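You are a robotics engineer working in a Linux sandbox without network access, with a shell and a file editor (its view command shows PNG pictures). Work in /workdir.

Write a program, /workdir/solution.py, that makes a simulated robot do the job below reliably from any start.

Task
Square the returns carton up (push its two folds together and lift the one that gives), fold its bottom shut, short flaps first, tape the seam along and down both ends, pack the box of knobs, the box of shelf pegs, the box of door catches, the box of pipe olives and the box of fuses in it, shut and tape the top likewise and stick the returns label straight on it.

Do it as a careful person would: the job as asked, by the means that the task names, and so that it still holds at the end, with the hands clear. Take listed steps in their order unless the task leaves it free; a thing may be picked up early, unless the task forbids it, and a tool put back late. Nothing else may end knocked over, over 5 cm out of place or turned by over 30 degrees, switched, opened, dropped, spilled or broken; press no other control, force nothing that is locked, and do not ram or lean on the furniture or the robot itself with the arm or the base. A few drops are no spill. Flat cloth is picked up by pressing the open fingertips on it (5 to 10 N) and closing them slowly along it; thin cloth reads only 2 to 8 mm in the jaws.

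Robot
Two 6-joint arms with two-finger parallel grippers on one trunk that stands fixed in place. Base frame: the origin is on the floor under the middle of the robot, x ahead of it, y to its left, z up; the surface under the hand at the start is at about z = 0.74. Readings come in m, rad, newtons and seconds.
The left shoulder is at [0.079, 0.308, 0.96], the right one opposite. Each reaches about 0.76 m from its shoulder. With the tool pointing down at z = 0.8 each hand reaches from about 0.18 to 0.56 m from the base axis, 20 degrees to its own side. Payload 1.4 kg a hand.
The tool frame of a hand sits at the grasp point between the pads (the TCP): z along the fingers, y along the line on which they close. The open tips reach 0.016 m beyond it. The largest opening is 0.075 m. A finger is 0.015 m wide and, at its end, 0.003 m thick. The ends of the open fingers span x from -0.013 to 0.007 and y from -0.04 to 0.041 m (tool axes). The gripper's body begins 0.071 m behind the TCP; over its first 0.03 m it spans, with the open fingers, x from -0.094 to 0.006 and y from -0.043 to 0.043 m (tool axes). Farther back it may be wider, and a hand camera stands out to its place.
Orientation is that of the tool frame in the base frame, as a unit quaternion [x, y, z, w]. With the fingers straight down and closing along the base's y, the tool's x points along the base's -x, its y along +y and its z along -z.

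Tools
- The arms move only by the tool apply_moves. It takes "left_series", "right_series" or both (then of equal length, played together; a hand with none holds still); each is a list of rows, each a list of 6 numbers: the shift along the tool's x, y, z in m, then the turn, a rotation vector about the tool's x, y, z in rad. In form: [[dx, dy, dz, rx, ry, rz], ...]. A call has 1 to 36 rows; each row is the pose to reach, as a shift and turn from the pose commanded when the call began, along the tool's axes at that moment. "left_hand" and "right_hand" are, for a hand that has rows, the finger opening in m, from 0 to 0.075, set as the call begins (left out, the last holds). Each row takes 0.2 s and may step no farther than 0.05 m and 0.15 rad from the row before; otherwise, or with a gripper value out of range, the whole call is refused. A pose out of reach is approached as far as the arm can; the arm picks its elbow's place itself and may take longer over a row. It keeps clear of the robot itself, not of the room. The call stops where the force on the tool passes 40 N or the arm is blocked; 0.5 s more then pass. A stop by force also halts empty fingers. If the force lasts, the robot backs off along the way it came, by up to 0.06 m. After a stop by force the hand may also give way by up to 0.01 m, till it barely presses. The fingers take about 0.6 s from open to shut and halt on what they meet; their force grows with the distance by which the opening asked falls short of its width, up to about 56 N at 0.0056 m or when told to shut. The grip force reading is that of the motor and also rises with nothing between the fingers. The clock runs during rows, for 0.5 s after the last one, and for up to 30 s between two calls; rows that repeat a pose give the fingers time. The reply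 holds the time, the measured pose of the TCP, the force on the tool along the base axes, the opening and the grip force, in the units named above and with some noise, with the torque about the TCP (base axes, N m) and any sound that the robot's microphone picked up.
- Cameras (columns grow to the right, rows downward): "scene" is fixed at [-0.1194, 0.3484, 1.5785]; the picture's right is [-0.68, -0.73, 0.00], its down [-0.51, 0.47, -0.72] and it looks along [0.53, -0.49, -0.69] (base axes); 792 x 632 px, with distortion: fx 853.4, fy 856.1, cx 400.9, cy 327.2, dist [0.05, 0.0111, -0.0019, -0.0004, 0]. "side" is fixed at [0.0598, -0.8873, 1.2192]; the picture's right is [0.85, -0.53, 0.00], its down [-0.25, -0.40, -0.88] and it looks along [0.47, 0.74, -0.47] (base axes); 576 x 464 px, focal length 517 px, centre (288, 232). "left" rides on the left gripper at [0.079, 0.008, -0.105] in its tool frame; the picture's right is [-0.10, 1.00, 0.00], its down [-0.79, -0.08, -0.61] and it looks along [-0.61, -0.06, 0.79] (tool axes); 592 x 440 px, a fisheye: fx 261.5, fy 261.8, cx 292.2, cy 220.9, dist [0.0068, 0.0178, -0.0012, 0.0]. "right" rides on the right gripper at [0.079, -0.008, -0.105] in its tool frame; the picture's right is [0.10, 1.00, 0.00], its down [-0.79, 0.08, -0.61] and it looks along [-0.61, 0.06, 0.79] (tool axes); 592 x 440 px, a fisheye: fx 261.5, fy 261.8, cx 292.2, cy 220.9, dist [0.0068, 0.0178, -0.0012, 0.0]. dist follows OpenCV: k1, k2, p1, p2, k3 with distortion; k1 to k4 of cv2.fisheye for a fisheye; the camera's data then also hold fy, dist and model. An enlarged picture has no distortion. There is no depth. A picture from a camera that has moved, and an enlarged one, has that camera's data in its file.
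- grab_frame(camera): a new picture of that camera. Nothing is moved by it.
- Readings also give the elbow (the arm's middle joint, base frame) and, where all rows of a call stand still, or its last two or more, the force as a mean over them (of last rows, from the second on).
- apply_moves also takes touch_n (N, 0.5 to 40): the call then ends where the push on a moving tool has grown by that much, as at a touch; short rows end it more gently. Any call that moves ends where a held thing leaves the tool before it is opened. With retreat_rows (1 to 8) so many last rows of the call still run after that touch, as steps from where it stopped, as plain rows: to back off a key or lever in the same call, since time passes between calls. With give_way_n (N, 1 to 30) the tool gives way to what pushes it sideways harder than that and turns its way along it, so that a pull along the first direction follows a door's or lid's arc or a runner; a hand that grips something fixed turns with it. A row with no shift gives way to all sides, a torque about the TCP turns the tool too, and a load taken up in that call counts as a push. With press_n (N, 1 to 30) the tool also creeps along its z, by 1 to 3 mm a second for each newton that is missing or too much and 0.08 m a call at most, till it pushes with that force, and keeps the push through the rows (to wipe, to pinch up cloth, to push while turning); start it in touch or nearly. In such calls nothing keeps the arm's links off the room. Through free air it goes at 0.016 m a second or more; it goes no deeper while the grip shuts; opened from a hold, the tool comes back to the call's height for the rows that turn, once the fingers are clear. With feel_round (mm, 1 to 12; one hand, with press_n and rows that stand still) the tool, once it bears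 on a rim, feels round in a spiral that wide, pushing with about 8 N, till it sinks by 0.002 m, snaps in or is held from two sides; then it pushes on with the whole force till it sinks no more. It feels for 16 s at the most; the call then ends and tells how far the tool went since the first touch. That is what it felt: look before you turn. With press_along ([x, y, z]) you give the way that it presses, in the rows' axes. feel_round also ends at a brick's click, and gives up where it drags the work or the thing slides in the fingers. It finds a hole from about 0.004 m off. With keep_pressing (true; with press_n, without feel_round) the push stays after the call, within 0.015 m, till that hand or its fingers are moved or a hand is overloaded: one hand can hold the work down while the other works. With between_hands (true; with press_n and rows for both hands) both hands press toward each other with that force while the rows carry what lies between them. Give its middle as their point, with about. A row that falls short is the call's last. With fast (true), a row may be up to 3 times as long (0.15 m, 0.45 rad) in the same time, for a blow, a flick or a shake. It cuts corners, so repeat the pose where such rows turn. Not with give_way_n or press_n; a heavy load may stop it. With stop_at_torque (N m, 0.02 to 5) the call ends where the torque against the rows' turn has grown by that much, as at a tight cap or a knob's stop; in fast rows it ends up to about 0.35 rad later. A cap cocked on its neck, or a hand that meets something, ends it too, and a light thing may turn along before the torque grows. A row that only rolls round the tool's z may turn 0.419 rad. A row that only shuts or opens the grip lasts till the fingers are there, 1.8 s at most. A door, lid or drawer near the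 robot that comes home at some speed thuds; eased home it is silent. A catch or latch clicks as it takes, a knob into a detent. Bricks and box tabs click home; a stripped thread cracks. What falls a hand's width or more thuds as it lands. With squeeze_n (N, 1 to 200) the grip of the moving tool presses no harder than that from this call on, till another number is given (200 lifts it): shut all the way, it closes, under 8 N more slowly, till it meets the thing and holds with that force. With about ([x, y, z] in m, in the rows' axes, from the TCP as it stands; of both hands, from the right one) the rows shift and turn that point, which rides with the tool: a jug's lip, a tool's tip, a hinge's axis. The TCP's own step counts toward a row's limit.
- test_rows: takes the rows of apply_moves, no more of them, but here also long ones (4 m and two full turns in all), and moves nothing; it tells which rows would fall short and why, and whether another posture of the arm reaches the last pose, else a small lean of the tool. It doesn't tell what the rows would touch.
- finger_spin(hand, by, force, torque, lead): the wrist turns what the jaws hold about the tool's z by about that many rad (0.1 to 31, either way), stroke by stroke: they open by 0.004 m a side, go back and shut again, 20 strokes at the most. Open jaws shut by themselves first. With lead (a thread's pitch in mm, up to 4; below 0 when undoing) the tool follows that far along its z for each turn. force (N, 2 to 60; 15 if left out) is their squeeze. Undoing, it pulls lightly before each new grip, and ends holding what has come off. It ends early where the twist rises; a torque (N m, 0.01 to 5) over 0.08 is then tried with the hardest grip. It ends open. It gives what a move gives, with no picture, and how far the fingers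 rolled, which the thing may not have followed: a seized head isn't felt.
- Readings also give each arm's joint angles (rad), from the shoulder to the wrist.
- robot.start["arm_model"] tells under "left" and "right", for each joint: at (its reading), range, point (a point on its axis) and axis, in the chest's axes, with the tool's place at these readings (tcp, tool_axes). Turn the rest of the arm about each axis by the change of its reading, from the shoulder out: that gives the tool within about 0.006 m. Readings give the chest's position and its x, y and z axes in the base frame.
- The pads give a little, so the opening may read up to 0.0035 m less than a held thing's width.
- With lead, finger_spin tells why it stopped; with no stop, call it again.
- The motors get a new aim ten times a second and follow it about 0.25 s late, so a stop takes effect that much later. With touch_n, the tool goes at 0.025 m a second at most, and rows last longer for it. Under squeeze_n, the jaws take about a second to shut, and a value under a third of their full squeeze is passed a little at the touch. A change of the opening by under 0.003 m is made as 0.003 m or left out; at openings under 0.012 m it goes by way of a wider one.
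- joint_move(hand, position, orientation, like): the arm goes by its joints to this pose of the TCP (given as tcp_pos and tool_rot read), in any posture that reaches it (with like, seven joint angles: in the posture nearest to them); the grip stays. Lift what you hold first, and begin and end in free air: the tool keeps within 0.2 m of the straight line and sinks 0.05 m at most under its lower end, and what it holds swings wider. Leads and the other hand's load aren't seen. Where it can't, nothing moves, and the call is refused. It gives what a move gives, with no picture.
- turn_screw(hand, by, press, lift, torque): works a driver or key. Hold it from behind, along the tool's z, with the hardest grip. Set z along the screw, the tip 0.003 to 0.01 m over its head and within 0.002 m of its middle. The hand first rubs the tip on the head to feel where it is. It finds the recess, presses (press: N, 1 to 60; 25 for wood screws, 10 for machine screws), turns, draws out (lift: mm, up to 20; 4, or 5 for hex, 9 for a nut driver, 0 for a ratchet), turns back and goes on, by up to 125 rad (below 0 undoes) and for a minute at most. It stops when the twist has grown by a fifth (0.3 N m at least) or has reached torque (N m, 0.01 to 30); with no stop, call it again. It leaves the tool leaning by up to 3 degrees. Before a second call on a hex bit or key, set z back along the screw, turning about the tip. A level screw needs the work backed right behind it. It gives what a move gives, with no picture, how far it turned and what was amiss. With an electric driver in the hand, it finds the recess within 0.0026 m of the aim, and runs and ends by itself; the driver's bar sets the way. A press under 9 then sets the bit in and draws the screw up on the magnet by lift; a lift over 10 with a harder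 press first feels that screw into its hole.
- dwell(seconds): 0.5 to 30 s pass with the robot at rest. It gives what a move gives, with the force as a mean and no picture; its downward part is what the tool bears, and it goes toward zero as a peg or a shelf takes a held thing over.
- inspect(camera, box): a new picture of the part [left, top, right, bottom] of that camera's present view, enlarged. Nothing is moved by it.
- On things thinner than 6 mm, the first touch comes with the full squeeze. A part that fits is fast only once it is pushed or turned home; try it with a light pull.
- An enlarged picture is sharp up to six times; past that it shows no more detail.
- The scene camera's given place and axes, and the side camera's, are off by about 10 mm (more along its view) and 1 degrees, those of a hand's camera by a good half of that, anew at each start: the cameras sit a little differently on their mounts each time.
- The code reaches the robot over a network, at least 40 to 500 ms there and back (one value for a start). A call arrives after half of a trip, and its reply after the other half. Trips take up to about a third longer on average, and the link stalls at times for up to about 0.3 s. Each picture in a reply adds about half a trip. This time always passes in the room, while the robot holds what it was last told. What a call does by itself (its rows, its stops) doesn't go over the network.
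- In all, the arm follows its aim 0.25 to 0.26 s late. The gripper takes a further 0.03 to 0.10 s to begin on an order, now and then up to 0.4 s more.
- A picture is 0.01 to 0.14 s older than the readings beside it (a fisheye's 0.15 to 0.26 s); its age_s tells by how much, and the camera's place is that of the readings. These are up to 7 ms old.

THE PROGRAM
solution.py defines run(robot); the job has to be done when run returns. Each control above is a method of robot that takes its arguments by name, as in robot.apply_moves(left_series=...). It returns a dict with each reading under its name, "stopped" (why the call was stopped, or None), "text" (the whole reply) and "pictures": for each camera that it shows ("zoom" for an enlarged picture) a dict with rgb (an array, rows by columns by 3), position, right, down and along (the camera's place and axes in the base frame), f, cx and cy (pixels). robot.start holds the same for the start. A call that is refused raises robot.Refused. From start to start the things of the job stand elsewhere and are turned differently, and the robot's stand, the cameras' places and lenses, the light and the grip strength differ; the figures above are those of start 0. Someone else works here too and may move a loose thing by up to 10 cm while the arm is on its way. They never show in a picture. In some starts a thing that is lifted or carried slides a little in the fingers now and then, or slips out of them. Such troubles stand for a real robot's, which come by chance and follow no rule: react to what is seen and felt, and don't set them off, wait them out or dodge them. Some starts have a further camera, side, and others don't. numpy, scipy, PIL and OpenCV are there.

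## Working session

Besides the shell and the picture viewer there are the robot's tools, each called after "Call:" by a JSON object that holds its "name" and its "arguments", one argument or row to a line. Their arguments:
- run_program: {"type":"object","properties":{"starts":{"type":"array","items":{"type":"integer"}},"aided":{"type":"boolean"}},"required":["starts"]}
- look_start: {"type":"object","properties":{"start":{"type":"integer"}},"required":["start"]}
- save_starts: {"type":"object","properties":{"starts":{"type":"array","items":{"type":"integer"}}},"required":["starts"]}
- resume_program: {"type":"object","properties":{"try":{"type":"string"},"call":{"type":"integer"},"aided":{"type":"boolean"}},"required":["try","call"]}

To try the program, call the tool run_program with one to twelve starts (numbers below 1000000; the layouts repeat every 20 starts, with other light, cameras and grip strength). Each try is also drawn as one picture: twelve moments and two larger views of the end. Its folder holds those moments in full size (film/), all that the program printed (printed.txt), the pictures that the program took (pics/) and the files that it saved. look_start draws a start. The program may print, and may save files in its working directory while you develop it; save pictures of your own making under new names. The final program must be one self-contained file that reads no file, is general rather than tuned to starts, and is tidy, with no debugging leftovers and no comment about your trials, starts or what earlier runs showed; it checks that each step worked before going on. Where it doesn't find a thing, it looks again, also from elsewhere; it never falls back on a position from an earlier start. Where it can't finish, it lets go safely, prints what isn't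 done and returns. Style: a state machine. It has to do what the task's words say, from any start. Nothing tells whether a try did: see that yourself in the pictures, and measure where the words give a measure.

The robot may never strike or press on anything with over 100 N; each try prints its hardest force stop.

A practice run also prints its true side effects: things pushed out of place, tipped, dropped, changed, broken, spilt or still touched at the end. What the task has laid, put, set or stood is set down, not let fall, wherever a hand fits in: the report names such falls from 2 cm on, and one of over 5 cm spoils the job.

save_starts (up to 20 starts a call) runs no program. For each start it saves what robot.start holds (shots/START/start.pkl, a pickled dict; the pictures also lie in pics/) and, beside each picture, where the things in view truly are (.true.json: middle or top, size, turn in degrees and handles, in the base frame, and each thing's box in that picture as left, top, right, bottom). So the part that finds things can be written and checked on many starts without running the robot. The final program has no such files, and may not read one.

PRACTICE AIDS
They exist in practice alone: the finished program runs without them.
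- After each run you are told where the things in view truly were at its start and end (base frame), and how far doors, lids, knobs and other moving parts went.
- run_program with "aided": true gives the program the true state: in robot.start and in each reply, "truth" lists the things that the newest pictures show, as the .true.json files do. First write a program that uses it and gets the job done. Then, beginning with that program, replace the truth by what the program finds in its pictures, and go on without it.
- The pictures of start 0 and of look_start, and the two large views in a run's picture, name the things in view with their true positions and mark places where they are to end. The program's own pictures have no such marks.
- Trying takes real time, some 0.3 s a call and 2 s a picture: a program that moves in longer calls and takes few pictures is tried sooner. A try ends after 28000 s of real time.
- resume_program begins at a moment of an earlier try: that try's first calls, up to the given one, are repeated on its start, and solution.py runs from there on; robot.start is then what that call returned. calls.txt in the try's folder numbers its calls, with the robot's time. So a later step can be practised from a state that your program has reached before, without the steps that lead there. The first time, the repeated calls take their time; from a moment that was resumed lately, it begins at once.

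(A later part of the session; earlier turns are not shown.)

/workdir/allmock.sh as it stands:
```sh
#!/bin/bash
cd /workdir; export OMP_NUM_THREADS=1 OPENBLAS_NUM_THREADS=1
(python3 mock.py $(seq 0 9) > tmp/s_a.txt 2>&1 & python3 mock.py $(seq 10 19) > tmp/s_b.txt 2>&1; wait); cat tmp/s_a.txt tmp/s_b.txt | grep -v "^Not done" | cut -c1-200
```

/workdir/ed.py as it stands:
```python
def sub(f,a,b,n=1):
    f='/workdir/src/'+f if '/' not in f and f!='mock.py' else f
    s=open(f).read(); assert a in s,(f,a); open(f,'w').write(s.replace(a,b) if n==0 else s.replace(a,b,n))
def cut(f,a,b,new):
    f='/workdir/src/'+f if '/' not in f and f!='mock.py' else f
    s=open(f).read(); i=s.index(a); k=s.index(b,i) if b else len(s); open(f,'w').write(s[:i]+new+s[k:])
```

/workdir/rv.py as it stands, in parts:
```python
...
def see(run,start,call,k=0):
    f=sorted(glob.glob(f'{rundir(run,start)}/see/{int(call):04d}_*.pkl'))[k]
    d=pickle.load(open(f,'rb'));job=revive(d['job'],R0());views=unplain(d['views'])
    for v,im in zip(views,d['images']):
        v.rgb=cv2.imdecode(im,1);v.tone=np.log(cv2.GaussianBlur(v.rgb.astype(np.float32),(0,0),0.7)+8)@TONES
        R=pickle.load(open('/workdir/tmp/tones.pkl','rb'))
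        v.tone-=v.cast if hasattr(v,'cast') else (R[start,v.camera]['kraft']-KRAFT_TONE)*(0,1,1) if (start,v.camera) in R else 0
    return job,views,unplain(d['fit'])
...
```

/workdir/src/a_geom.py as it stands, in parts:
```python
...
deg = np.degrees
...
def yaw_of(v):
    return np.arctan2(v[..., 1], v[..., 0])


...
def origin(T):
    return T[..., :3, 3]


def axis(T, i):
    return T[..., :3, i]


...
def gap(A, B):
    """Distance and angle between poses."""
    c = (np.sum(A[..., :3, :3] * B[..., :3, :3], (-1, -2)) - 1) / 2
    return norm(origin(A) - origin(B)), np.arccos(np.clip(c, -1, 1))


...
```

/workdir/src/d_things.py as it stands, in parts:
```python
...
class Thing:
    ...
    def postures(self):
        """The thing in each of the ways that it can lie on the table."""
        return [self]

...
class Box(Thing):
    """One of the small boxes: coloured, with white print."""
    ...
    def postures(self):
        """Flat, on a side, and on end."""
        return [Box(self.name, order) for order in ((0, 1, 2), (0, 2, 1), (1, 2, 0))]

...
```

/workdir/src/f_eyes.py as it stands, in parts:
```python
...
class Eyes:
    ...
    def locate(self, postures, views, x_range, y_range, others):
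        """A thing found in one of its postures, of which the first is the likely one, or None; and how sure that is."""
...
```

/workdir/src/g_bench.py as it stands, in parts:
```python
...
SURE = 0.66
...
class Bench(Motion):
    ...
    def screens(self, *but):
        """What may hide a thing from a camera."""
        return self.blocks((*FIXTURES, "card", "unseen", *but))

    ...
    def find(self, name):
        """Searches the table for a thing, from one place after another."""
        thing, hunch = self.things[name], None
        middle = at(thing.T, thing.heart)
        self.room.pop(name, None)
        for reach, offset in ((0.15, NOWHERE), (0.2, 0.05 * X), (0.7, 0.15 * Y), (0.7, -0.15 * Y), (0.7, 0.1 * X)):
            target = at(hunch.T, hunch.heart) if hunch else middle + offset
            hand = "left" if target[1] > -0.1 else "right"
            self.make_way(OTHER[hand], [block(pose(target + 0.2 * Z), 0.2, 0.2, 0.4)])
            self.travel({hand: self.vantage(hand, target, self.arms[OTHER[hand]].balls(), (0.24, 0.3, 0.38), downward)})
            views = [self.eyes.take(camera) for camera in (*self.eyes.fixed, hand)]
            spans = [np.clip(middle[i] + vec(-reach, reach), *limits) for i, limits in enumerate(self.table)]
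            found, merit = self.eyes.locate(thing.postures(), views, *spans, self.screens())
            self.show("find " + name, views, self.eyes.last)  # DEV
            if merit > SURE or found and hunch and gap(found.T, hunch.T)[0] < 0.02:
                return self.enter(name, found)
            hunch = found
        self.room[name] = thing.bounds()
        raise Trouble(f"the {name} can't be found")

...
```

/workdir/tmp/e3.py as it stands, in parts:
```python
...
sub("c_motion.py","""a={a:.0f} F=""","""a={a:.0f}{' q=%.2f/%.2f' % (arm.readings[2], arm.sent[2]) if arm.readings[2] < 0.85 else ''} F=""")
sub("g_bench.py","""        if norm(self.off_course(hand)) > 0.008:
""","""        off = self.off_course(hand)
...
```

```bash
cd /workdir && cat > tmp/v4.py <<'E'
from rv import *
for c in (80,85,90,120,125):
    job,views,t=see('062',134,c);job.room.pop('fuses',None)
    views=[v for v in views if v.camera!='right']
    b,m=job.eyes.locate(Box('fuses').postures(),views,(.35,.65),(.07,.33),job.screens());print(c,round(m,2),b and (b.size,origin(b.T).round(3),round(deg(yaw_of(axis(b.T,0))))))
for s,c,n in ((113,327,'knobs'),(113,335,'knobs'),(113,351,'knobs'),(113,355,'knobs')):
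    job,views,t=see('062',s,c);job.room.pop(n,None)
    views=[v for v in views if v.camera!='right']
    b,m=job.eyes.locate(Box(n).postures(),views,(.35,.65),(-.1,.25),job.screens());print(c,round(m,2),b and (b.size,origin(b.T).round(3),round(deg(yaw_of(axis(b.T,0))))))
E
./py tmp/v4.py; cat svall.sh; timeout 550 ./svall.sh 2>&1 | cut -c1-220 | tail -50
```

```text
80 0.92 (array([0.065, 0.04 , 0.028]), array([0.501, 0.224, 0.754]), 151)
85 0.99 (array([0.065, 0.04 , 0.028]), array([0.505, 0.224, 0.754]), 150)
90 0.99 (array([0.065, 0.04 , 0.028]), array([0.504, 0.222, 0.754]), 149)
120 1.02 (array([0.065, 0.04 , 0.028]), array([0.504, 0.224, 0.754]), 150)
125 1.05 (array([0.065, 0.04 , 0.028]), array([0.503, 0.221, 0.754]), 150)
327 1.05 (array([0.085, 0.045, 0.036]), array([0.526, 0.056, 0.758]), 91)
335 1.0 (array([0.085, 0.045, 0.036]), array([0.524, 0.055, 0.758]), 91)
351 0.98 (array([0.085, 0.045, 0.036]), array([0.525, 0.056, 0.758]), 92)
355 0.88 (array([0.045, 0.036, 0.085]), array([0.518, 0.073, 0.782]), 47)
#!/bin/bash
cd /workdir; (./py tmp/sv.py 41 42 43 46 48 > tmp/s_a.txt 2>&1 & ./py tmp/sv.py 51 52 54 55 58 > tmp/s_b.txt 2>&1; wait); cat tmp/s_a.txt tmp/s_b.txt
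41 t11 front 0.36 L-0.02 W1.18 card 1 | tape 0.94 1,-4,-0 | labe 1.00 -2,4,-1 | knob 1.05 -2,3,1 | shel 0.96 -2,3,-3 | door 0.94 -1,3,-0 | pipe 1.01 -2,4,5 | fuse 0.64 -1,6,5
42 t12 front 0.28 L+0.00 W1.18 card 1 | tape 0.90 8,-2,1 | labe 0.93 1,3,-0 | knob 1.05 0,2,0 | shel 0.96 2,2,4 | door 0.77 1,-0,-1 | pipe 1.04 -0,2,1 | fuse 0.69 1,4,-2
43 t12 front 0.28 L-0.02 W1.18 card 1 | tape 0.90 1,-3,1 | labe 0.99 -4,3,-0 | knob 1.02 -5,0,-0 | shel 0.97 -4,1,1 | door 0.91 -3,0,1 | pipe 1.01 -3,1,2 | fuse 0.89 -4,3,-1
46 t12 front 0.33 L-0.01 W1.18 card 1 | tape 0.92 5,-0,0 | labe 1.00 1,4,0 | knob 1.01 1,3,1 | shel 0.92 1,3,-0 | door 0.92 0,2,0 | pipe 0.97 -0,4,-1 | fuse 0.86 -1,5,-1
48 t12 front 0.28 L+0.02 W1.18 card 1 | tape 0.89 -1,-7,1 | labe 0.93 -2,2,-1 | knob 1.04 -3,-0,1 | shel 1.05 -3,-1,0 | door 0.72 -5,1,3 | pipe 0.97 -1,1,-3 | fuse 0.82 -2,1,-0
51 t11 front 0.18 L-0.01 W1.18 card 1 | tape 0.93 2,-4,0 | labe 0.99 -4,-1,-0 | knob 0.95 -2,-0,-0 | shel 0.95 -3,-0,0 | door 0.78 -2,-1,0 | pipe 0.97 -3,-1,-1 | fuse 0.88 -2,-2,-0
52 t12 front 0.33 L-0.01 W1.18 card 1 | tape 0.94 3,-6,0 | labe 1.00 -3,4,-0 | knob 0.99 -1,1,-1 | shel 0.96 -1,2,1 | door 0.86 -1,3,-1 | pipe 0.93 -2,3,2 | fuse 0.66 -2,2,1
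54 t12 front 0.33 L-0.02 W1.18 card 1 | tape 0.94 1,-3,0 | labe 1.00 -1,5,-0 | knob 1.04 -2,2,-0 | shel 1.04 -1,4,0 | door 0.84 -0,2,1 | pipe 1.04 0,3,-1 | fuse 0.68 -1,2,-0
55 t10 front 0.23 L-0.01 W1.18 card 1 | tape 0.87 -3,-5,-1 | labe 1.00 -2,1,0 | knob 1.05 -4,2,-0 | shel 1.04 -4,3,0 | door 0.77 4,4,-0 | pipe 1.04 -3,1,-1 | fuse 0.80 -3,1,-0
58 t12 front 0.33 L-0.03 W1.18 card 1 | tape 0.91 -2,-8,0 | labe 0.94 -4,-1,1 | knob 1.05 -1,-1,-1 | shel 1.02 -2,-1,-0 | door 0.83 -2,-1,1 | pipe 1.01 -3,-2,0 | fuse 0.82 -2,-2,-1
```

```bash
cd /workdir && cat > tmp/e4.py <<'E'
from ed import *
sub("g_bench.py","""            if merit > SURE or found and hunch and gap(found.T, hunch.T)[0] < 0.02:
""","""            usual = found and np.array_equal(found.size, thing.postures()[0].size)
            if usual and merit > SURE or found and hunch and gap(found.T, hunch.T)[0] < 0.012:
""")
E
./py tmp/e4.py; cat src/k_tape.py
```

```text
# ----------------------------------------------------------------------------
# Taping. The right hand draws the gun over the carton from its +x end to its -x end, the handle leading,
# while the left hand holds the flaps and the carton down.
# ----------------------------------------------------------------------------
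AT_END, ON_TOP, DOWN_THE_END = END + ROLLER, LID + ROLLER, LID - 0.052
HOLDING, STEADYING, BRACED = vec(2, 0, -15), vec(0, -2.5, -13), vec(-2, -1.5, -14)


def handle_grip(place, lean, side, cant=0.0):
    """The tool in the gun's frame, leaning toward the roller and canted round the handle.
    Its camera is on the roller's side, or (-1) on the other."""
    R = rot(X, cant) @ axes(vec(np.sin(lean), 0, -np.cos(lean)), x=times(side, X))
    return pose(vec(place, HANDLE[1], 0.008 * np.abs(cant) - 0.002), R)


HANDLE_OPENING = 0.054
WORKING_GRIP = handle_grip(-0.19, rad(22), 1)


def gun_at(carton, x, z, tilt):
    """The gun with its roller at a place in the plane of the seam, its handle raised by some angle (degrees)."""
    ahead = vec(np.cos(rad(tilt)), 0, -np.sin(rad(tilt)))
    side = vec(np.sin(rad(tilt)), 0, np.cos(rad(tilt)))
    return carton.T @ pose(vec(x, 0, z), columns(ahead, side, np.cross(ahead, side)))


def gun_way(first, last):
    """Places, tilts and pushes of the gun: up the first end, along the top, over the edge, down the other end,
    the cut, and away."""
    x = vec(AT_END, AT_END, 0.075, 0, ROLLER - END, -END, -AT_END - 0.012, -AT_END, -AT_END, -AT_END - 0.03)
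    z = vec(DOWN_THE_END, LID, *[ON_TOP] * 3, ON_TOP + 0.008, ON_TOP, *[DOWN_THE_END] * 3)
    tilt = vec(first, first, first - 20, (first + last) / 2 - 10, last + 10, last, last, last, 60, 55)
    return x, z, tilt, vec((-6, -6, 0, 0, 0, 0, 0, 6, 5, 0), 0, (0, 0, -7, -7, -7, 0, 0, 0, 0, 0))


class Taping(Folding):
    def rate_handle(self, poses):
        """How well the right hand can come down on the lying gun in each of some poses."""
        return self.rate("right", chained(over(poses, 0.07), poses), HANDLE_OPENING, ("table", GUN), gripped=self.room["table"])

    def shift_gun(self, places, worth):
        """Carries the gun close over the table, in whatever grip serves, to the best of some places."""
        def way(place, share):
            return between(self.things[GUN].T @ pose(HANDLE), place @ pose(HANDLE), share) @ pose(-HANDLE)

        place, lean, side, cant = choices((-0.195, -0.235, -0.275), rad([-22, -10, 0, 10, 22, 34, 46]), (1, -1), rad([0, -12, -26, -40]))
        grips, gun, arm = handle_grip(place, lean, side, cant), self.things[GUN], self.arms["right"]
        picks = self.rate_handle(gun.T @ grips)
        picks[gaps_of(arm.balls(arm.linkage.inverse(gun.T @ grips[:, 0])[0], 0.02), [], gripped=gun.bounds()) < -0.008] = -1
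        ease = np.minimum(picks, 0.01) + (0.2 * place + 0.05 * cant - 0.015 * np.abs(lean))[:, 0]
        plans = [(-1,)]
        for i in [i for i in np.argsort(-ease) if picks[i] > 0.003]:
            room = np.minimum(self.rate_handle(places[:, None] @ grips[i]),
                              self.rate("right", way(places[:, None], vec(0.25, 0.5, 0.75)) @ grips[i], 0.02, ("table", GUN)))
            score = np.where(room > 0.003, ease[i] + np.minimum(room, 0.012) + worth + 1, -1)
            if score.max(initial=-1) > 0:
                plans.append((score.max(), i, np.argmax(score)))
            if len(plans) > 8:
                break
        _, i, k = plans[best(np.array([plan[0] for plan in plans]), "shift the gun")]
        note("  gun to", origin(places[k]).round(3), deg(yaw_of(axis(places[k], 0))).round(), place[i], deg(lean[i]), side[i], deg(cant[i]))  # DEV
        self.grasp("right", GUN, grips[i, 0], HANDLE_OPENING)
        poses = raised(way(places[k], np.linspace(0, 1, 9)) @ grips[i, 0], 0.012)
        self.move({"right": poses}, speed=0.08, turn=0.5, hold=1)
        self.leave("right", places[k], HANDLE_OPENING)

    def gun_places(self, reach, turns):
        """Free places for the gun round the one where it was found, and how far they are from that."""
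        line = np.linspace(-reach, reach, 15 if reach > 0.03 else 5)
        dx, dy, turn = choices(line, line, turns)
        middle = self.taken_from.get(GUN, self.things[GUN].T) @ pose(GUN_MIDDLE)
        places = (shifted(middle, vec(dx, dy, 0)) @ pose(R=rot(Z, turn)) @ pose(-GUN_MIDDLE))[:, 0]
        zone = [block(site, LENGTH + 0.3, WIDTH + 0.15, 0.3) for site in (self.bottom_site, self.top_site) if reach > 0.03]
        free = self.free_places(self.things[GUN], places, 0.015, [GUN], zone)
        return places[free], (np.hypot(dx, dy) + 0.08 * np.abs(turn))[free, 0]

    def resting_places(self):
        """Places where the gun can be taken and laid down in the working grip."""
        places, far = self.gun_places(0.22, rad(np.arange(0, 101, 10)))
        room = self.rate_handle(places[:, None] @ WORKING_GRIP)
        return places[room > 0.008], (np.minimum(room, 0.018) - 0.1 * far)[room > 0.008]

    def take_gun(self):
        for _ in range(3):
            if self.rate_handle(self.things[GUN].T @ WORKING_GRIP[None, None])[0] < 0.004:
                self.shift_gun(*self.resting_places())
        self.pick("right", GUN, WORKING_GRIP, HANDLE_OPENING)

    def lay_gun(self):
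        places, worth = self.resting_places()
        self.put("right", places[best(worth + 1, "lay the gun down")], HANDLE_OPENING)

    def stow_gun(self):
        """Puts the gun back as it was found."""
        for _ in range(3):
            distance, angle = gap(self.things[GUN].T @ pose(GUN_MIDDLE), self.taken_from[GUN] @ pose(GUN_MIDDLE))
            if distance < 0.026 and angle < rad(14):
                return
            places, far = self.gun_places(0.014, rad([-8, -4, 0, 4, 8]))
            self.shift_gun(places, -0.6 * far)
        raise Trouble("the gun isn't back in its place")

    def plan_taping(self, carton):
        """The gun's tilts at the two ends, and the left hand's holds: across the seam, beside it, and behind the gun.
        The last has to be near the middle, or the gun would spin the carton round it."""
        shut, right, left = carton.folded(range(4), SHUT), self.arms["right"], self.arms["left"]
        balls = Gun().balls()
        held = np.column_stack([at(inv(WORKING_GRIP), balls[:, :3]), balls[:, 3]])
        first, last = choices((95, 100, 105, 110), (20, 25, 30, 35))
        x, z, tilt, push = gun_way(first[:, 0], last[:, 0])
        poses = gun_at(carton, x, z, tilt) @ WORKING_GRIP
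        wrench = Path(poses, np.tile(along(carton.T, push), (len(poses), 1)), origin(inv(WORKING_GRIP))).wrench.reshape(len(poses), -1, 6)
        room = self.rate("right", poses, 0.02, ["carton", GUN], touched=shut.blocks(), held=held, wrench=wrench)
        k = int(np.argmax(np.minimum(room, 0.015) - 0.0002 * (np.abs(first - 105) + np.abs(last - 30))[:, 0]))
        postures = right.bearing(poses[k], wrench[k])
        (middles, radii), (commanded, _) = (right.linkage.balls(Q, 0.02, held) for Q in postures)

        def hold(poses, width, force, stages, cost, **exempt):
            """The robot keeps the arms apart as they are commanded, which is well ahead of where they press."""
            other = middles[stages].reshape(-1, 3), np.tile(radii, len(middles[stages]))
            wrench = np.append(along(carton.T, force), NOWHERE)
            room = np.minimum(self.rate("left", chained(raised(poses, 0.073), poses), width, ["carton", GUN], other=other, **exempt),
                              self.rate("left", poses, width, list(self.room), wrench=wrench))
            told = left.bearing(poses[:, 0], wrench)[1]
            strain = left.strain(poses[:, 0], told)
            room, fine = np.minimum(room, 0.13 - 0.11 * strain), room > -0.01
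            P, sizes = left.balls(told[fine])
            arms = off_balls(P[:, :BODY.start], sizes[:BODY.start], commanded[stages, :FINGERS.stop].reshape(-1, 3),
                             np.tile(radii[:FINGERS.stop], len(middles[stages])))
            room[fine] = np.minimum(room[fine], arms - 0.016)
            i = int(np.argmax(2 * np.minimum(room, 0.016) - 0.014 * strain - cost[:, 0] + self.whim(len(cost))))
            return room[i], inv(carton.T) @ poses[i, 0]

        x, lean, tip, turn, face = choices((-0.01, -0.03, -0.05, -0.07), rad(np.arange(0, 46, 5)), rad([-8, 0, 8]), rad([-15, 0, 15]), (0, math.pi))
        across = hold(carton.T @ tip_at(vec(x, 0, LID), rot(X, tip) @ aimed(turn, lean, face)), OPEN, 1.2 * HOLDING, slice(3),
                      0.05 * np.abs(x + 0.03) + 0.02 * np.abs(tip) + 0.015 * np.abs(turn), gripped=shut.blocks())
        x, yaw, lean, roll = choices((-0.1, -0.08, -0.06, -0.04, -0.02), rad(np.arange(-130, -19, 10)),
                                     rad(np.arange(30, 73, 7)), rad(np.arange(-180, 180, 30)))
        beside = hold(tip_at(at(carton.T, vec(x, 0.064, LID)), aimed(yaw, lean, roll)), 0, STEADYING, slice(2, 7),
                      0.1 * np.abs(x + 0.04), touched=shut.blocks())
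        x, y, yaw, lean, roll = choices((-0.07, -0.05, -0.03), (0.012, 0.03, 0.048), rad(np.arange(-140, -59, 10)),
                                        rad(np.arange(35, 71, 7)), rad(np.arange(-180, 180, 30)))
        behind = hold(tip_at(at(carton.T, vec(x, y, LID)), aimed(yaw, lean, roll)), 0, BRACED, slice(6, None),
                      0.15 * np.abs(x + 0.03) + 0.4 * y, touched=shut.blocks())
        rooms, holds = zip(across, beside, behind)
        note("  taping", first[k], last[k], room[k].round(3), *(f"| {r:.3f} {at(T, TIP)[:2].round(3)} {axis(T, 2).round(2)}" for r, T in zip(rooms, holds)))  # DEV
        return min(room[k], *rooms), (first[k, 0], last[k, 0]), holds

    def hold_flaps(self, hold):
        """Presses both long flaps down with the open left hand, then narrows it to the seam."""
        self.travel({"left": raised(self.carton.T @ hold, 0.072)}, {"left": OPEN}, margin=0.015)
        self.confirm_carton(["left"])
        T, push = self.carton.T @ hold, along(self.carton.T, HOLDING)
        self.move({"left": raised(T, 0.066)})
        self.settle("left")
        self.move({"left": Path(raised(T, vec(0.045, 0.02, 0)), times(vec(0.13, 0.67, 1.2), push))}, speed=0.06)
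        if self.off_course("left")[2] > 0.018:
            raise Trouble("the flaps haven't gone down")
        self.eyes.expect(self.carton.folded(range(4), SHUT), carton_doubt(0.006, 0.04, 0.03, dict.fromkeys(LONG, 0.05)))
        self.watch(["left"])
        aside = abs(at(inv(self.carton.T) @ self.arms["left"].now, TIP)[1])
        note("  hold aside", round(aside, 4))  # DEV
        if aside > 0.016:
            raise Trouble("the left hand has slid off the seam")
        self.move({"left": Path(T, push)}, grip={"left": 0.028 + 1.6 * aside}, hold=3)
        self.eyes.expect(self.carton.folded(range(4), SHUT), carton_doubt(0.004, 0.03, 0.02))

    def gauge_gun(self):
        """Looks at the gun in the hand, for where its roller is."""
        name, grip, width = self.holding["right"]
        tool = self.arms["right"].now
        gun = HeldGun(tool, grip)
        views = self.views(corners(gun.bounds()))
        for view in views:
            view.screen = view.screen[:-len(self.arms["right"].held)]
        fit = self.eyes.refine(gun, views, vec(0.003, 0.001, 0.003, 0.01, 0.05, 0.01), self.screens(), starts=(30, 4, 1))
        self.show("gauge", views, fit)  # DEV
        note("  roller in hand off by", (1000 * at(inv(gun.T), origin(fit.thing.T))).round(1))  # DEV
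        if fit.share > 0.4:
            self.holding["right"] = name, inv(fit.thing.T) @ tool, width

    def roller(self):
        """Where the gun's roller is, in the carton's frame."""
        p = origin(inv(self.carton.T) @ self.arms["right"].now @ inv(self.holding["right"][1]))
        note("    roller", (1000 * p).round(), self.heard.count("rip"), "snap" in self.heard)  # DEV
        return p

    def draw(self, x, z, tilt, push=NOWHERE, speed=0.04, lead=NOWHERE, brace=None, hold=0):
        """Takes the roller through some places with some push, and has the left hand change its own to brace."""
        grip = self.holding["right"][1]
        poses = shifted(gun_at(self.carton, np.atleast_1d(x), z, np.asarray(tilt, float)) @ grip, along(self.carton.T, lead))
        paths = {"right": Path(poses, along(self.carton.T, push), origin(inv(grip)))}
        if brace is not None:
            paths["left"] = Path(self.arms["left"].goal, along(self.carton.T, brace))
        self.move(paths, speed, 0.45, hold=hold)
        self.check_hold("right")

    def roll_end(self, end, start, stop, tilt, brace):
        """Rolls up or down an end of the carton; again, if the roller slips over the edge or too little tape
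        is heard to come off. Gives the roller's distance along the carton."""
        for attempt, force in enumerate((6, 6.5, 7)):
            self.heard = []
            self.draw(end * (AT_END + 0.012), start, tilt, speed=0.06)
            self.settle("right")
            self.draw(end * (AT_END - 0.006), start, tilt)
            x, lead = self.roller()[0], NOWHERE
            for share in (0.5, 1):
                self.draw(x, start, tilt, -end * share * force * X, 0.08, lead, brace)
                there = self.roller()
                lead = -min(2 * max(there[2] - start, 0), 0.025) * Z
                if abs(there[0] - x) > 0.02:
                    start -= 0.005 * (start > stop)
                    break
            else:
                self.draw(x, stop, tilt, -end * force * X, lead=lead * (start < stop), hold=1)
                there = self.roller()
                if abs(there[0] - x) < 0.02 and (self.heard.count("rip") >= 2 or attempt):
                    return x
            clear = there[2] + 0.012 * (there[2] > LID)
            self.draw(vec(there[0], end * (AT_END + 0.012)), clear, tilt, speed=0.08)
        raise Trouble("the roller doesn't stay on the carton's end")

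    def roll_top(self, start, places, z, tilts, lead=NOWHERE):
        """Presses the roller on the seam, rolls it from place to place, steering by where it has got to,
        and eases it off."""
        self.draw(start, z, np.interp(start, *tilts), vec(-1, 0, -8), 0.08, lead * Y, hold=1)
        for x in places:
            self.draw(x, z, np.interp(x, *tilts), -7.5 * Z, 0.05, lead)
            there = self.roller()
            lead = np.clip(lead + (vec(x, 0, 0) - there) * (0.8, 0.6, 0), -0.02, 0.02)
            if abs(there[0] - x) > 0.045 or abs(there[1]) > 0.03 or there[2] < z - 0.025:
                raise Trouble("the roller has left the seam")
        self.draw(there[0], z, np.interp(x, *tilts), speed=0.08)
        return lead

    def start_strip(self, first, on_top):
        """Tapes up the first end and over the edge. Gives the roller's height on the top, and its lead there."""
        self.gauge_gun()
        self.watch()
        x = self.roll_end(1, DOWN_THE_END, LID - 0.012, first, HOLDING + 0.5 * X)
        self.draw(x, self.roller()[2], first, speed=0.08, brace=HOLDING - X)
        self.heard = []
        self.draw(vec(x + 0.004, x, END - 0.012), vec(LID, LID + 0.026, LID + 0.022), first - vec(0, 5, 10), speed=0.06)
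        self.settle("right")
        self.draw(END - 0.012, ON_TOP - 0.006, first - 10)
        z = min(self.roller()[2], ON_TOP - 0.002)
        lead = self.roll_top(END - 0.012, (0.085, 0.062), z, on_top)
        if "rip" not in self.heard:
            raise Trouble("no tape comes off on the seam")
        return z, lead

    def tape(self):
        """One strip: up the first end, along the seam, down the other end, and the cut."""
        if "right" not in self.holding:
            self.watch()
            self.centre()
            self.take_gun()
        score, (first, last), (across, beside, behind) = self.plan_taping(self.carton)
        best(np.array([score + 0.006]), "tape the carton where it stands")
        xs, zs, tilts, _ = gun_way(first, last)
        self.approach("right", gun_at(self.carton, xs[:3] + vec(0.035, 0, 0), zs[:3], tilts[:3]) @ WORKING_GRIP, margin=0.018)
        unheld, on_top = self.carton, (xs[4:0:-1], tilts[4:0:-1])
        try:
            self.hold_flaps(across)
            z, lead = self.start_strip(first, on_top)
        except Trouble:
            self.eyes.expect(unheld.placed(self.carton.T), carton_doubt(0.004, 0.03))
            raise
        self.shift_hold(beside)
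        self.roll_top(self.roller()[0] + 0.005, (0.025, -0.015, -0.055, -0.085, -0.1, xs[4]), z, on_top, lead)
        self.draw(xs[5:7], z + vec(0.008, 0), last, speed=0.06)
        self.shift_hold(behind)
        x = self.roll_end(-1, z - 0.023, DOWN_THE_END, last, BRACED)
        self.cut(x)
        self.draw(x - vec(0, 0.03), DOWN_THE_END, 55, speed=0.08, brace=STEADYING)
        self.lift_left()
        self.stand_back(["left"])
        self.draw(x - 0.035, LID + 0.04, 55, speed=0.12)
        self.lay_gun()

    def lift_left(self):
        T = self.arms["left"].now
        self.move({"left": chained(T, raised(T, 0.055))}, speed=0.12)

    def shift_hold(self, hold):
        """Takes the left hand off the carton and presses it down elsewhere with a fingertip."""
        self.lift_left()
        self.travel({"left": raised(self.carton.T @ hold, 0.035)}, {"left": 0}, margin=0.012)
        self.eyes.loosen(carton_doubt(0.004, 0.04, flaps=dict.fromkeys(LONG, 0.06)))
        self.watch(["left"])
        T = self.carton.T @ hold
        self.move({"left": Path(chained(raised(T, 0.02), T, T), times(vec(0, 0, 1), along(self.carton.T, STEADYING)))}, speed=0.08)

    def cut(self, x):
        """Tilts the gun against the end till its blade is heard to part the tape."""
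        self.heard = []
        for tilt, force in ((45, 4), (56, 5), (66, 6), (75, 6)):
            there = self.roller()[0]
            if "snap" in self.heard:
                return
            if there > x + 0.03:
                raise Trouble("the roller has slipped off the carton's end")
            self.draw(there, DOWN_THE_END, tilt, force * X, speed=0.05)

    def taped_share(self, line, hand, normal):
        """How much of a line on the carton shows tape: it has another colour than the card beside it, or a glare."""
        P = at(self.carton.T, line[:, None, None] + times([(-0.01, -0.014, -0.037, -0.046), (0.01, 0.014, 0.037, 0.046)], Y) + 0.002 * normal)
        self.face(hand, P[::4, 0, 0], along(self.carton.T, normal), 0.7)
        view = self.eyes.take(hand)
        tones, seen = view.sample(P, self.carton.blocks())
        more = tones[:, :, :2].mean(2) - tones[:, :, 2:].mean(2)
        more[..., 0] = 0.5 * np.maximum(more[..., 0], 0)
        seen = seen.all(2)
        shown = (norm(more) * seen).sum(1) > 0.1 * seen.sum(1)
        note("  tape", "".join("?" if not s.any() else str(int(np.clip(30 * m[s].mean(), 0, 9))) for m, s in zip(norm(more), seen)))  # DEV
        im = view.rgb.copy(); [cv2.circle(im, tuple(p.round().astype(int).tolist()), 1, (0, 255, 0), -1) for p in view.project(P[::3]).reshape(-1, 2)]; cv2.imwrite(f"see/{self.calls():04d}_tape.jpg", im[:, :, ::-1])  # DEV
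        return shown[seen.any(1)].mean() if seen.any() else 0.0

    def check_tape(self):
        self.eyes.loosen(carton_doubt(0.006, 0.05, flaps=dict.fromkeys(LONG, 0.04)))
        self.watch()
        if self.least(LONG) < 70:
            return False
        self.eyes.carton = self.carton.folded(range(4), SHUT)
        down = LID - np.arange(0.006, 0.034, 0.003)
        return (self.taped_share(vec(np.arange(0.006 - END, END - 0.005, 0.004), 0, LID), "right", Z) > 0.92
                and self.taped_share(vec(END, 0, down), "right", X) > 0.75
                and self.taped_share(vec(-END, 0, down), "left", -X) > 0.75)
```

```bash
cd /workdir && sed -n 1,75p src/j_carton.py; sed -n '/def centre/,/def crease/p' src/j_carton.py;  sed -n '/def plan_clasp/,$p' src/j_carton.py
```

```text
# ----------------------------------------------------------------------------
# Making up the carton: squaring it, standing it on end, folding its flaps and turning it over.
# ----------------------------------------------------------------------------
BOTTOM_SITES = (0.42, 0.47), (-0.15, -0.11), (-53, -49)
TOP_SITES = (0.448, 0.48), (-0.155, -0.145), (-54, -45)
FOLD_PUSH, HARD_PUSH, CLASP = 13, 27, 8.5
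END = LENGTH / 2 + BOARD


def standing_carton(site):
    """The open tube on its flaps, at a place on the table."""
    return Carton(site).grounded()


def open_carton(site):
    """The carton with its bottom shut, at a place on the table."""
    return Carton(site).folded(range(4), SHUT).upended().placed(site).grounded()


def hull(T):
    """One block round a carton with its flaps straight."""
    return block(T, LENGTH + 0.03, WIDTH + 0.01, 2 * (HINGE[1] + FLAP))


def fold_fingers(carton, angle, shift, left_lean, left_out, right_out, place, force=0.0, steep=None, off=0.0):
    """Both closed hands at the folds of a lying carton whose corners stand at some angles (degrees).
    Gives for each hand its poses and its push."""
    u = heading(yaw_of(axis(carton.T, 0)))
    v = np.cross(Z, u)
    foot = origin(carton.wall(3)) * (1, 1, 0) + (TABLE + BOARD) * Z + times(shift, u) + times(place, v)
    left_fold = foot - LENGTH / 2 * u
    right_fold = foot + LENGTH / 2 * u + WIDTH * (times(np.cos(rad(angle)), u) + times(np.sin(rad(angle)), Z))

    def leaning(lean, out):
        return axes(times(np.sin(rad(lean)), u) + times(out, v) - times(np.cos(rad(lean)), Z), x=-v)

    R = leaning(np.interp(angle, (2, 20, 45, 90, 120), (0, 7, 15, 32, 38)), right_out)
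    deep = np.interp(angle, (2, 14, 45, 100), (0.007, 0.012, 0.02, 0.028))
    right = tip_at(right_fold - times(0.003 + 0.2 * deep + off, R[..., 1]) + times(deep, R[..., 2]), R)
    R = leaning(left_lean + (45 - left_lean) * np.interp(angle, (14, 100), (0, 1)), left_out)
    left = tip_at(left_fold - times(0.004 + off, u) + times(np.interp(angle, (45, 70), (0, 0.009)), Z), R)
    down = rad(np.interp(angle, (0, 60, 105), (0, 24.6, 69)) if steep is None else steep)
    push = times(force, -times(np.cos(down), u) - times(np.sin(down), Z))
    stay = (times(np.minimum(-dot(push, u) * np.interp(angle, (20, 45), (0.8, 1)), 17), u)
            - times(np.interp(angle, (24, 60), (14, 0)) * np.minimum(np.divide(force, 8), 1), Z))
    return {"left": (left, stay), "right": (right, push)}


def flap_pinch(slant, face, place, back=0.0):
    """The tool on a flap's edge, in the flap's frame: slanted in its plane, at a place along it."""
    z = vec(np.sin(slant), 0, -np.cos(slant))
    return pose(vec(place, 0, FLAP - 0.012) - times(back, z), axes(z, y=times(face, Y)))


def flap_pinches(side, slants):
    half = (WIDTH, LENGTH)[side % 2] / 2 - 0.02
    slant, face, share = choices(rad(slants), (1, -1), (0, -0.5, 0.5, 1))
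    place = np.where(share == 1, -np.sign(slant), share) * half
    return flap_pinch(slant, face, place), (0.002 * np.abs(slant) + 0.03 * np.abs(place))[:, 0]


def apart(carton, side):
    """A carton's blocks but for one upper flap, and that flap."""
    blocks = carton.blocks()
    flap = blocks.pop(3 * side + 1)
    return blocks, [flap]


def flap_tips(carton, side, angles):
    """Where a fingertip bears on the outside of a flap."""
    return at(carton.flap(side, rad(angles)), (0, -0.004, 0.066))


    def centre(self):
        """Draws the carton to the site by a long flap, or between two fingertips, unless it is there."""
        def at_site(share=1.0):
            return self.carton.placed(between(self.carton.T, raised(self.site, origin(self.carton.T)[2] - TABLE), share))

        def overhang(carton):
            return self.table[0][0] - corners(carton.blocks()[::3])[:, 0].min()

        for _ in range(3):
            distance, angle = gap(self.carton.T, at_site().T)
            if (max(distance, 0.15 * angle) < (0.016 if self.tries[self.state] else 0.028)
                    and overhang(self.carton) < max(0.035, overhang(at_site()) + 0.01)):
                return
            if self.least(LONG) > 70:
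                self.slide(at_site())
                continue
            plans = [(*self.plan_pinch(side, [self.carton, at_site(0.5), at_site()], "centre"), side) for side in LONG]
            _, hand, grip, side = plans[best(np.array([plan[0] for plan in plans]), "draw the carton into place")]
            self.take_flap(hand, side, grip, at_site().flap(side, self.carton.flaps[1, side]) @ grip, at_site().blocks())
            way = np.array([at_site(s).flap(side, self.carton.flaps[1, side]) @ grip for s in np.linspace(0, 1, 6)])
            self.move({hand: way}, speed=0.06, turn=0.4, hold=1)
            self.move({hand: backed(way[-1], 0.045)}, speed=0.06, grip={hand: 0.05})
            self.eyes.expect(at_site(), carton_doubt(0.01, 0.06, 0.04, {side: 0.1}))
            self.watch()

    def crease(self, side):
    def plan_clasp(self, lines):
        """For each hand, the tool axes with which its fingertip can press on its end of the carton
        along some lines, and the worse of their scores."""
        R = aimed(*choices(rad(np.arange(-180, 180, 15)), rad(np.arange(20, 81, 10)), rad(np.arange(-180, 180, 30))))
        chosen, scores = {}, []
        for hand, arm in self.arms.items():
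            room, strain = self.rate(hand, end_finger(hand, R, lines[[0, -1]], off=0.03)[0], but=["carton"]), 0.7
            for line in lines[:, None]:
                poses, push = end_finger(hand, R, line, CLASP)
                wrench = np.hstack([push, 0 * push])
                room = np.minimum(room, self.rate(hand, poses, but=["carton"], touched=[block(line[0], LENGTH + BOARD, 0.3, 0.3)], wrench=wrench))
                strain = np.maximum(strain, arm.strain(poses, arm.bearing(poses, wrench)[1])[:, 0])
            score = np.minimum(room, 0.012) + 0.01 * R[:, 0, :, 2] @ unit(push[0]) - 0.02 * strain + self.whim(len(R))
            k = int(np.argmax(np.where(room > 0, score, -1)))
            chosen[hand] = R[k, 0]
            scores.append(room[k])
            note("  clasp", hand, room[k].round(3), strain[k].round(2), R[k, 0, :, 2].round(2))  # DEV
        return min(scores), chosen

    def clasp(self, R, line):
        """Presses a fingertip on each end of the carton, where a line in its frame comes out."""
        self.travel({hand: end_finger(hand, R[hand], self.carton.T @ line, off=0.03)[0] for hand in HANDS}, dict.fromkeys(HANDS, 0))
        self.confirm_carton()
        self.carry(R, self.carton.T @ line, 0, 0.01, speed=0.1)
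        self.settle(*HANDS)
        self.carry(R, self.carton.T @ line, 0)
        self.carry(R, self.carton.T @ line)

    def carry(self, R, lines, force=CLASP, off=0.0, speed=0.05, hold=0):
        self.move({hand: Path(*end_finger(hand, R[hand], lines.reshape(-1, 4, 4), force, off)) for hand in HANDS}, speed, hold=hold)

    def unclasp(self, R, line, carton):
        self.carry(R, line, 0, 0.03, speed=0.06)
        self.eyes.expect(carton, carton_doubt(0.012, 0.06, 0.01, dict.fromkeys(range(4), 0.07)))
        self.stand_back()
        self.watch()

    def slide(self, goal):
        """Slides the shut carton over the table."""
        score, R = self.plan_clasp(between(self.carton.T, goal.T, vec(0, 0.5, 1)))
        best(np.array([score]), "slide the carton into place")
        self.clasp(R, pose())
        self.carry(R, between(self.carton.T, goal.T, np.linspace(0, 1, 6)), hold=2)
        self.unclasp(R, goal.T, goal)

    def turn_over(self):
        """Lifts the carton between two fingertips that lie toward its open end, so that it swings round,
        carries it to the site and rolls it down onto its taped bottom. While it stands on its flaps,
        the fingertips lie a little to one side, so that it tips."""
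        def lifting():
            start = self.carton.T @ pivot
            height = origin(start)[2]
            return level(start, height) @ pose(vec(0, way * vec(0, 0.015, 0.035, 0.05), vec(0, 0.37, 0.66, 1) * (TABLE + radius + 0.026 - height)))

        way = -1 if axis(self.carton.T, 2) @ axis(self.top_site, 1) > 0.5 else 1
        aside, up = 0.024 * (axis(self.carton.T, 2)[2] < -0.5), 0.041
        pivot, edge = pose((0, way * aside, up)), WIDTH / 2 + BOARD / 2
        radius, last = math.hypot(edge + aside, LID + up), math.atan2(edge + aside, LID + up)
        arc, radii = last * vec(-0.2, 0, 0.25, 0.5, 0.75, 1), radius + vec(0.024, 0.01, -0.003, -0.006, -0.006, -0.005)
        for farther in (0.015, 0, 0.03):
            down = self.top_site @ pose(vec(0, way * (radii * np.sin(arc) - edge) + farther * (way > 0), radii * np.cos(arc)))
            down = chained(down, self.top_site @ pose((0, way * aside, LID + up - 0.004)))
            score, R = self.plan_clasp(chained(lifting()[[0, -1]], down[[0, 3, -2, -1]]))
            if score > 0.003:
                break
        best(np.array([score]), "turn the carton over")
        self.clasp(R, pivot)
        self.carry(R, lifting()[1:], speed=0.04, hold=4)
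        self.hanging()  # DEV
        self.carry(R, between(lifting()[-1], down[0], vec(0.5, 1)), speed=0.06)
        self.hanging()  # DEV
        self.carry(R, down[1:], speed=0.045)
        self.unclasp(R, down[-1], self.carton.placed(self.top_site).grounded())

    def hanging(self):  # DEV
        os.makedirs("see", exist_ok=True); cv2.imwrite(f"see/{self.calls():04d}_hang.jpg", self.robot.grab_frame(camera="scene")["pictures"]["scene"]["rgb"][:, :, ::-1])  # DEV
```

```bash
cd /workdir && sed -n 76,135p src/j_carton.py; (SEED=1 ./allmock.sh; grep -h "taping" tmp/mock/{0,3,7,12,17}/trace.txt | cut -c1-200)
```

```text
def end_finger(hand, R, lines, force=0.0, off=0.0):
    """A closed hand on its end of a carton that lies along some lines: its poses and its push."""
    out = -SIDE[hand] * axis(lines, 0)
    return tip_at(origin(lines) + out * (END - 0.001 + off), R), force * (0.06 * Z - out)


class Folding(Boxing):
    def choose_site(self, ideal, behind):
        """A place for the carton near the ideal ones (a table of x, y and heading), with some room behind."""
        (front, _), _ = self.table
        xs, ys, yaws = ideal
        x, y, yaw = choices(xs[0] + np.arange(-0.03, 0.1, 0.005), ys[0] + np.arange(-0.07, 0.07, 0.005), np.arange(-66, -40, 3))
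        sites = lying(x, y, TABLE, rad(yaw))
        foot = at(sites, vec(*choices((-1, 1), (-1, 1)), 0)[:, 0] * (LENGTH / 2, WIDTH / 2, 0))
        swing = at(sites, ground((-0.13, 0.13), (-0.1, behind), 0.05, 0.02).reshape(-1, 3))
        fixed = off_blocks(swing, self.blocks((*FIXTURES, "carton", *BOXES))).min(1)
        cost = (np.abs(x - xs[0]) + 0.7 * np.abs(y - np.interp(x, xs, ys)) + 0.002 * np.abs(yaw - np.interp(x, xs, yaws)))[:, 0]
        cost += 5 * np.maximum(front - 0.03 - foot[..., 0].min(1), 0) + 5 * np.maximum(0.015 - fixed, 0)
        site = sites[np.argmin(cost), 0]
        note("site", origin(site).round(3), deg(yaw_of(axis(site, 0))).round(), cost.min().round(3))  # DEV
        return site

    def keep_out(self):
        """Where no box may lie while the carton is squared, stood up and turned over."""
        wall = level(self.carton.wall(3) @ pose(R=rot(X, -SHUT)), TABLE)
        way = between(wall @ pose((0.03, 0.03, 0)), self.bottom_site, np.linspace(0.3, 1, 4))
        return [block(wall @ pose((-LENGTH / 2 - 0.02, 0, 0)), 0.05, 0.07, 0.2), *(block(T, 0.26, 0.19, 0.2) for T in way),
                block(wall @ pose((LENGTH / 2 + WIDTH + 0.03, -0.05, 0)), 0.1, 0.25, 0.2),
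                block(self.bottom_site @ pose((0, 0.02, 0)), 0.28, 0.25, 0.2), block(self.top_site, 0.29, 0.23, 0.2),
                block(self.bottom_site @ pose((0.15, 0, 0)), 0.2, 0.2, 0.2)]

    def plan_squaring(self):
        """How far the carton is shifted, how the fingers lean, and where along the folds they bear."""
        carton, others = self.carton, self.blocks((*FIXTURES, "carton"))
        u = axis(carton.T, 0)
        shifts = np.arange(0, 0.13, 0.02)
        bent = Carton(carton.T, rad(140))
        bent = bent.placed(shifted(bent.T, origin(carton.wall(3)) - origin(bent.wall(3))))
        P = np.concatenate([at(T, vec(*choices(*[np.linspace(-1, 1, 9)] * 2), 0)[:, 0, [0, 2, 1]] * half)
                            for T, half in bent.blocks()[6:9]])
        room = off_blocks(P + times(shifts, u)[:, None], others).min(1)
        shift = shifts[np.argmax(np.minimum(room, 0.02) - 0.01 * np.abs(shifts - 0.02))]
        left_lean, left_out, right_out, place = choices((15, 23, 31, 39), (0.1, 0.3, 0.5), (0.1, 0.25, 0.4, 0.55), (0, -0.025, 0.025))
        angle = np.array([2, 21, 45, 70, 105, 137])
        fingers = fold_fingers(carton, angle, shift * np.interp(angle, (70, 105), (0, 1)), left_lean, left_out, right_out,
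                               place, vec(FOLD_PUSH, HARD_PUSH - 2, 7, 5.5, 5.5, 6))
        before = fold_fingers(carton, angle[:1], 0, left_lean, left_out, right_out, place, off=0.014)
        scores = []
        for hand, (poses, push) in fingers.items():
            count = len(angle) - (hand == "left")
            poses, push = chained(raised(before[hand][0], 0.04), poses[:, :count]), np.insert(push[:count], 0, 0, 0)
            scores.append(self.rate(hand, poses, but=("table", "carton"), gripped=self.room["table"],
                                    wrench=np.hstack([push, 0 * push])))
        score = np.minimum(np.min(scores, 0), 0.012) - (0.0004 * (left_lean - 15) + 0.004 * (left_out + right_out) + 0.08 * np.abs(place))[:, 0]
        k = best(score + 0.01, "square the carton")
        note("  squaring", shift, left_lean[k], left_out[k], right_out[k], place[k], scores[0][k].round(3), scores[1][k].round(3))  # DEV
        return shift, [v[k, 0] for v in (left_lean, left_out, right_out, place)]

    def open_out(self):
        """Pushes the flat carton's folds together, lifts the right one, and bends the corners well past square."""
0 The carton is packed, taped and labelled.
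1 The carton is packed, taped and labelled.
2 The carton is packed, taped and labelled.
3 The carton is packed, taped and labelled.
4 The carton is packed, taped and labelled.
5 The carton is packed, taped and labelled.
6 While trying to make room for the carton: there is no way to move the pipe olives aside.
clear > make_room
7 The carton is packed, taped and labelled.
8 The carton is packed, taped and labelled.
9 The carton is packed, taped and labelled.
   mem 382
10 The carton is packed, taped and labelled.
11 The carton is packed, taped and labelled.
12 The carton is packed, taped and labelled.
13 The carton is packed, taped and labelled.
14 The carton is packed, taped and labelled.
15 The carton is packed, taped and labelled.
16 The carton is packed, taped and labelled.
17 The carton is packed, taped and labelled.
18 The carton is packed, taped and labelled.
19 The carton is packed, taped and labelled.
   mem 382
  taping [105] [35] 0.013 | 0.016 [-0.05  0.  ] [ 0.5  -0.   -0.87] | 0.016 [-0.06   0.064] [ 0.66 -0.68 -0.31] | 0.011 [-0.07   0.048] [ 0.65 -0.68 -0.34]
  taping [105] [35] 0.012 | 0.018 [-0.05 -0.  ] [ 0.42 -0.   -0.91] | 0.021 [-0.06   0.064] [ 0.66 -0.68 -0.31] | 0.015 [-0.05   0.048] [ 0.65 -0.68 -0.34]
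  taping [105] [35] 0.014 | 0.028 [-0.07 -0.  ] [ 0.5  -0.   -0.87] | 0.017 [-0.1    0.064] [ 0.77 -0.56 -0.31] | 0.006 [-0.07   0.048] [ 0.65 -0.68 -0.34]
  taping [105] [35] 0.012 | 0.029 [-0.07 -0.  ] [ 0.42 -0.   -0.91] | 0.017 [-0.08   0.064] [ 0.66 -0.68 -0.31] | 0.011 [-0.07   0.048] [ 0.65 -0.68 -0.34]
  taping [105] [35] 0.016 | 0.023 [-0.07  0.  ] [ 0.5  -0.   -0.87] | 0.015 [-0.1    0.064] [ 0.51 -0.75 -0.42] | 0.003 [-0.07   0.048] [ 0.65 -0.68 -0.34]
  taping [105] [35] 0.012 | 0.025 [-0.07 -0.  ] [ 0.42 -0.   -0.91] | 0.016 [-0.08   0.064] [ 0.63 -0.65 -0.42] | 0.008 [-0.07   0.048] [ 0.65 -0.68 -0.34]
  taping [105] [30] 0.015 | 0.019 [-0.07 -0.  ] [ 0.42 -0.   -0.91] | 0.016 [-0.08   0.064] [ 0.77 -0.56 -0.31] | 0.008 [-0.07   0.048] [ 0.65 -0.68 -0.34]
  taping [105] [35] 0.012 | 0.023 [-0.07 -0.  ] [ 0.34 -0.   -0.94] | 0.016 [-0.04   0.064] [ 0.66 -0.68 -0.31] | 0.014 [-0.07  0.03] [ 0.58 -0.6  -0.56]
  taping [105] [35] 0.017 | 0.022 [-0.05  0.  ] [ 0.5  -0.   -0.87] | 0.016 [-0.06   0.064] [ 0.66 -0.68 -0.31] | 0.011 [-0.07   0.048] [ 0.65 -0.68 -0.34]
  taping [105] [35] 0.012 | 0.019 [-0.07 -0.  ] [ 0.34 -0.   -0.94] | 0.016 [-0.06   0.064] [ 0.66 -0.68 -0.31] | 0.015 [-0.05   0.048] [ 0.65 -0.68 -0.34]
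```

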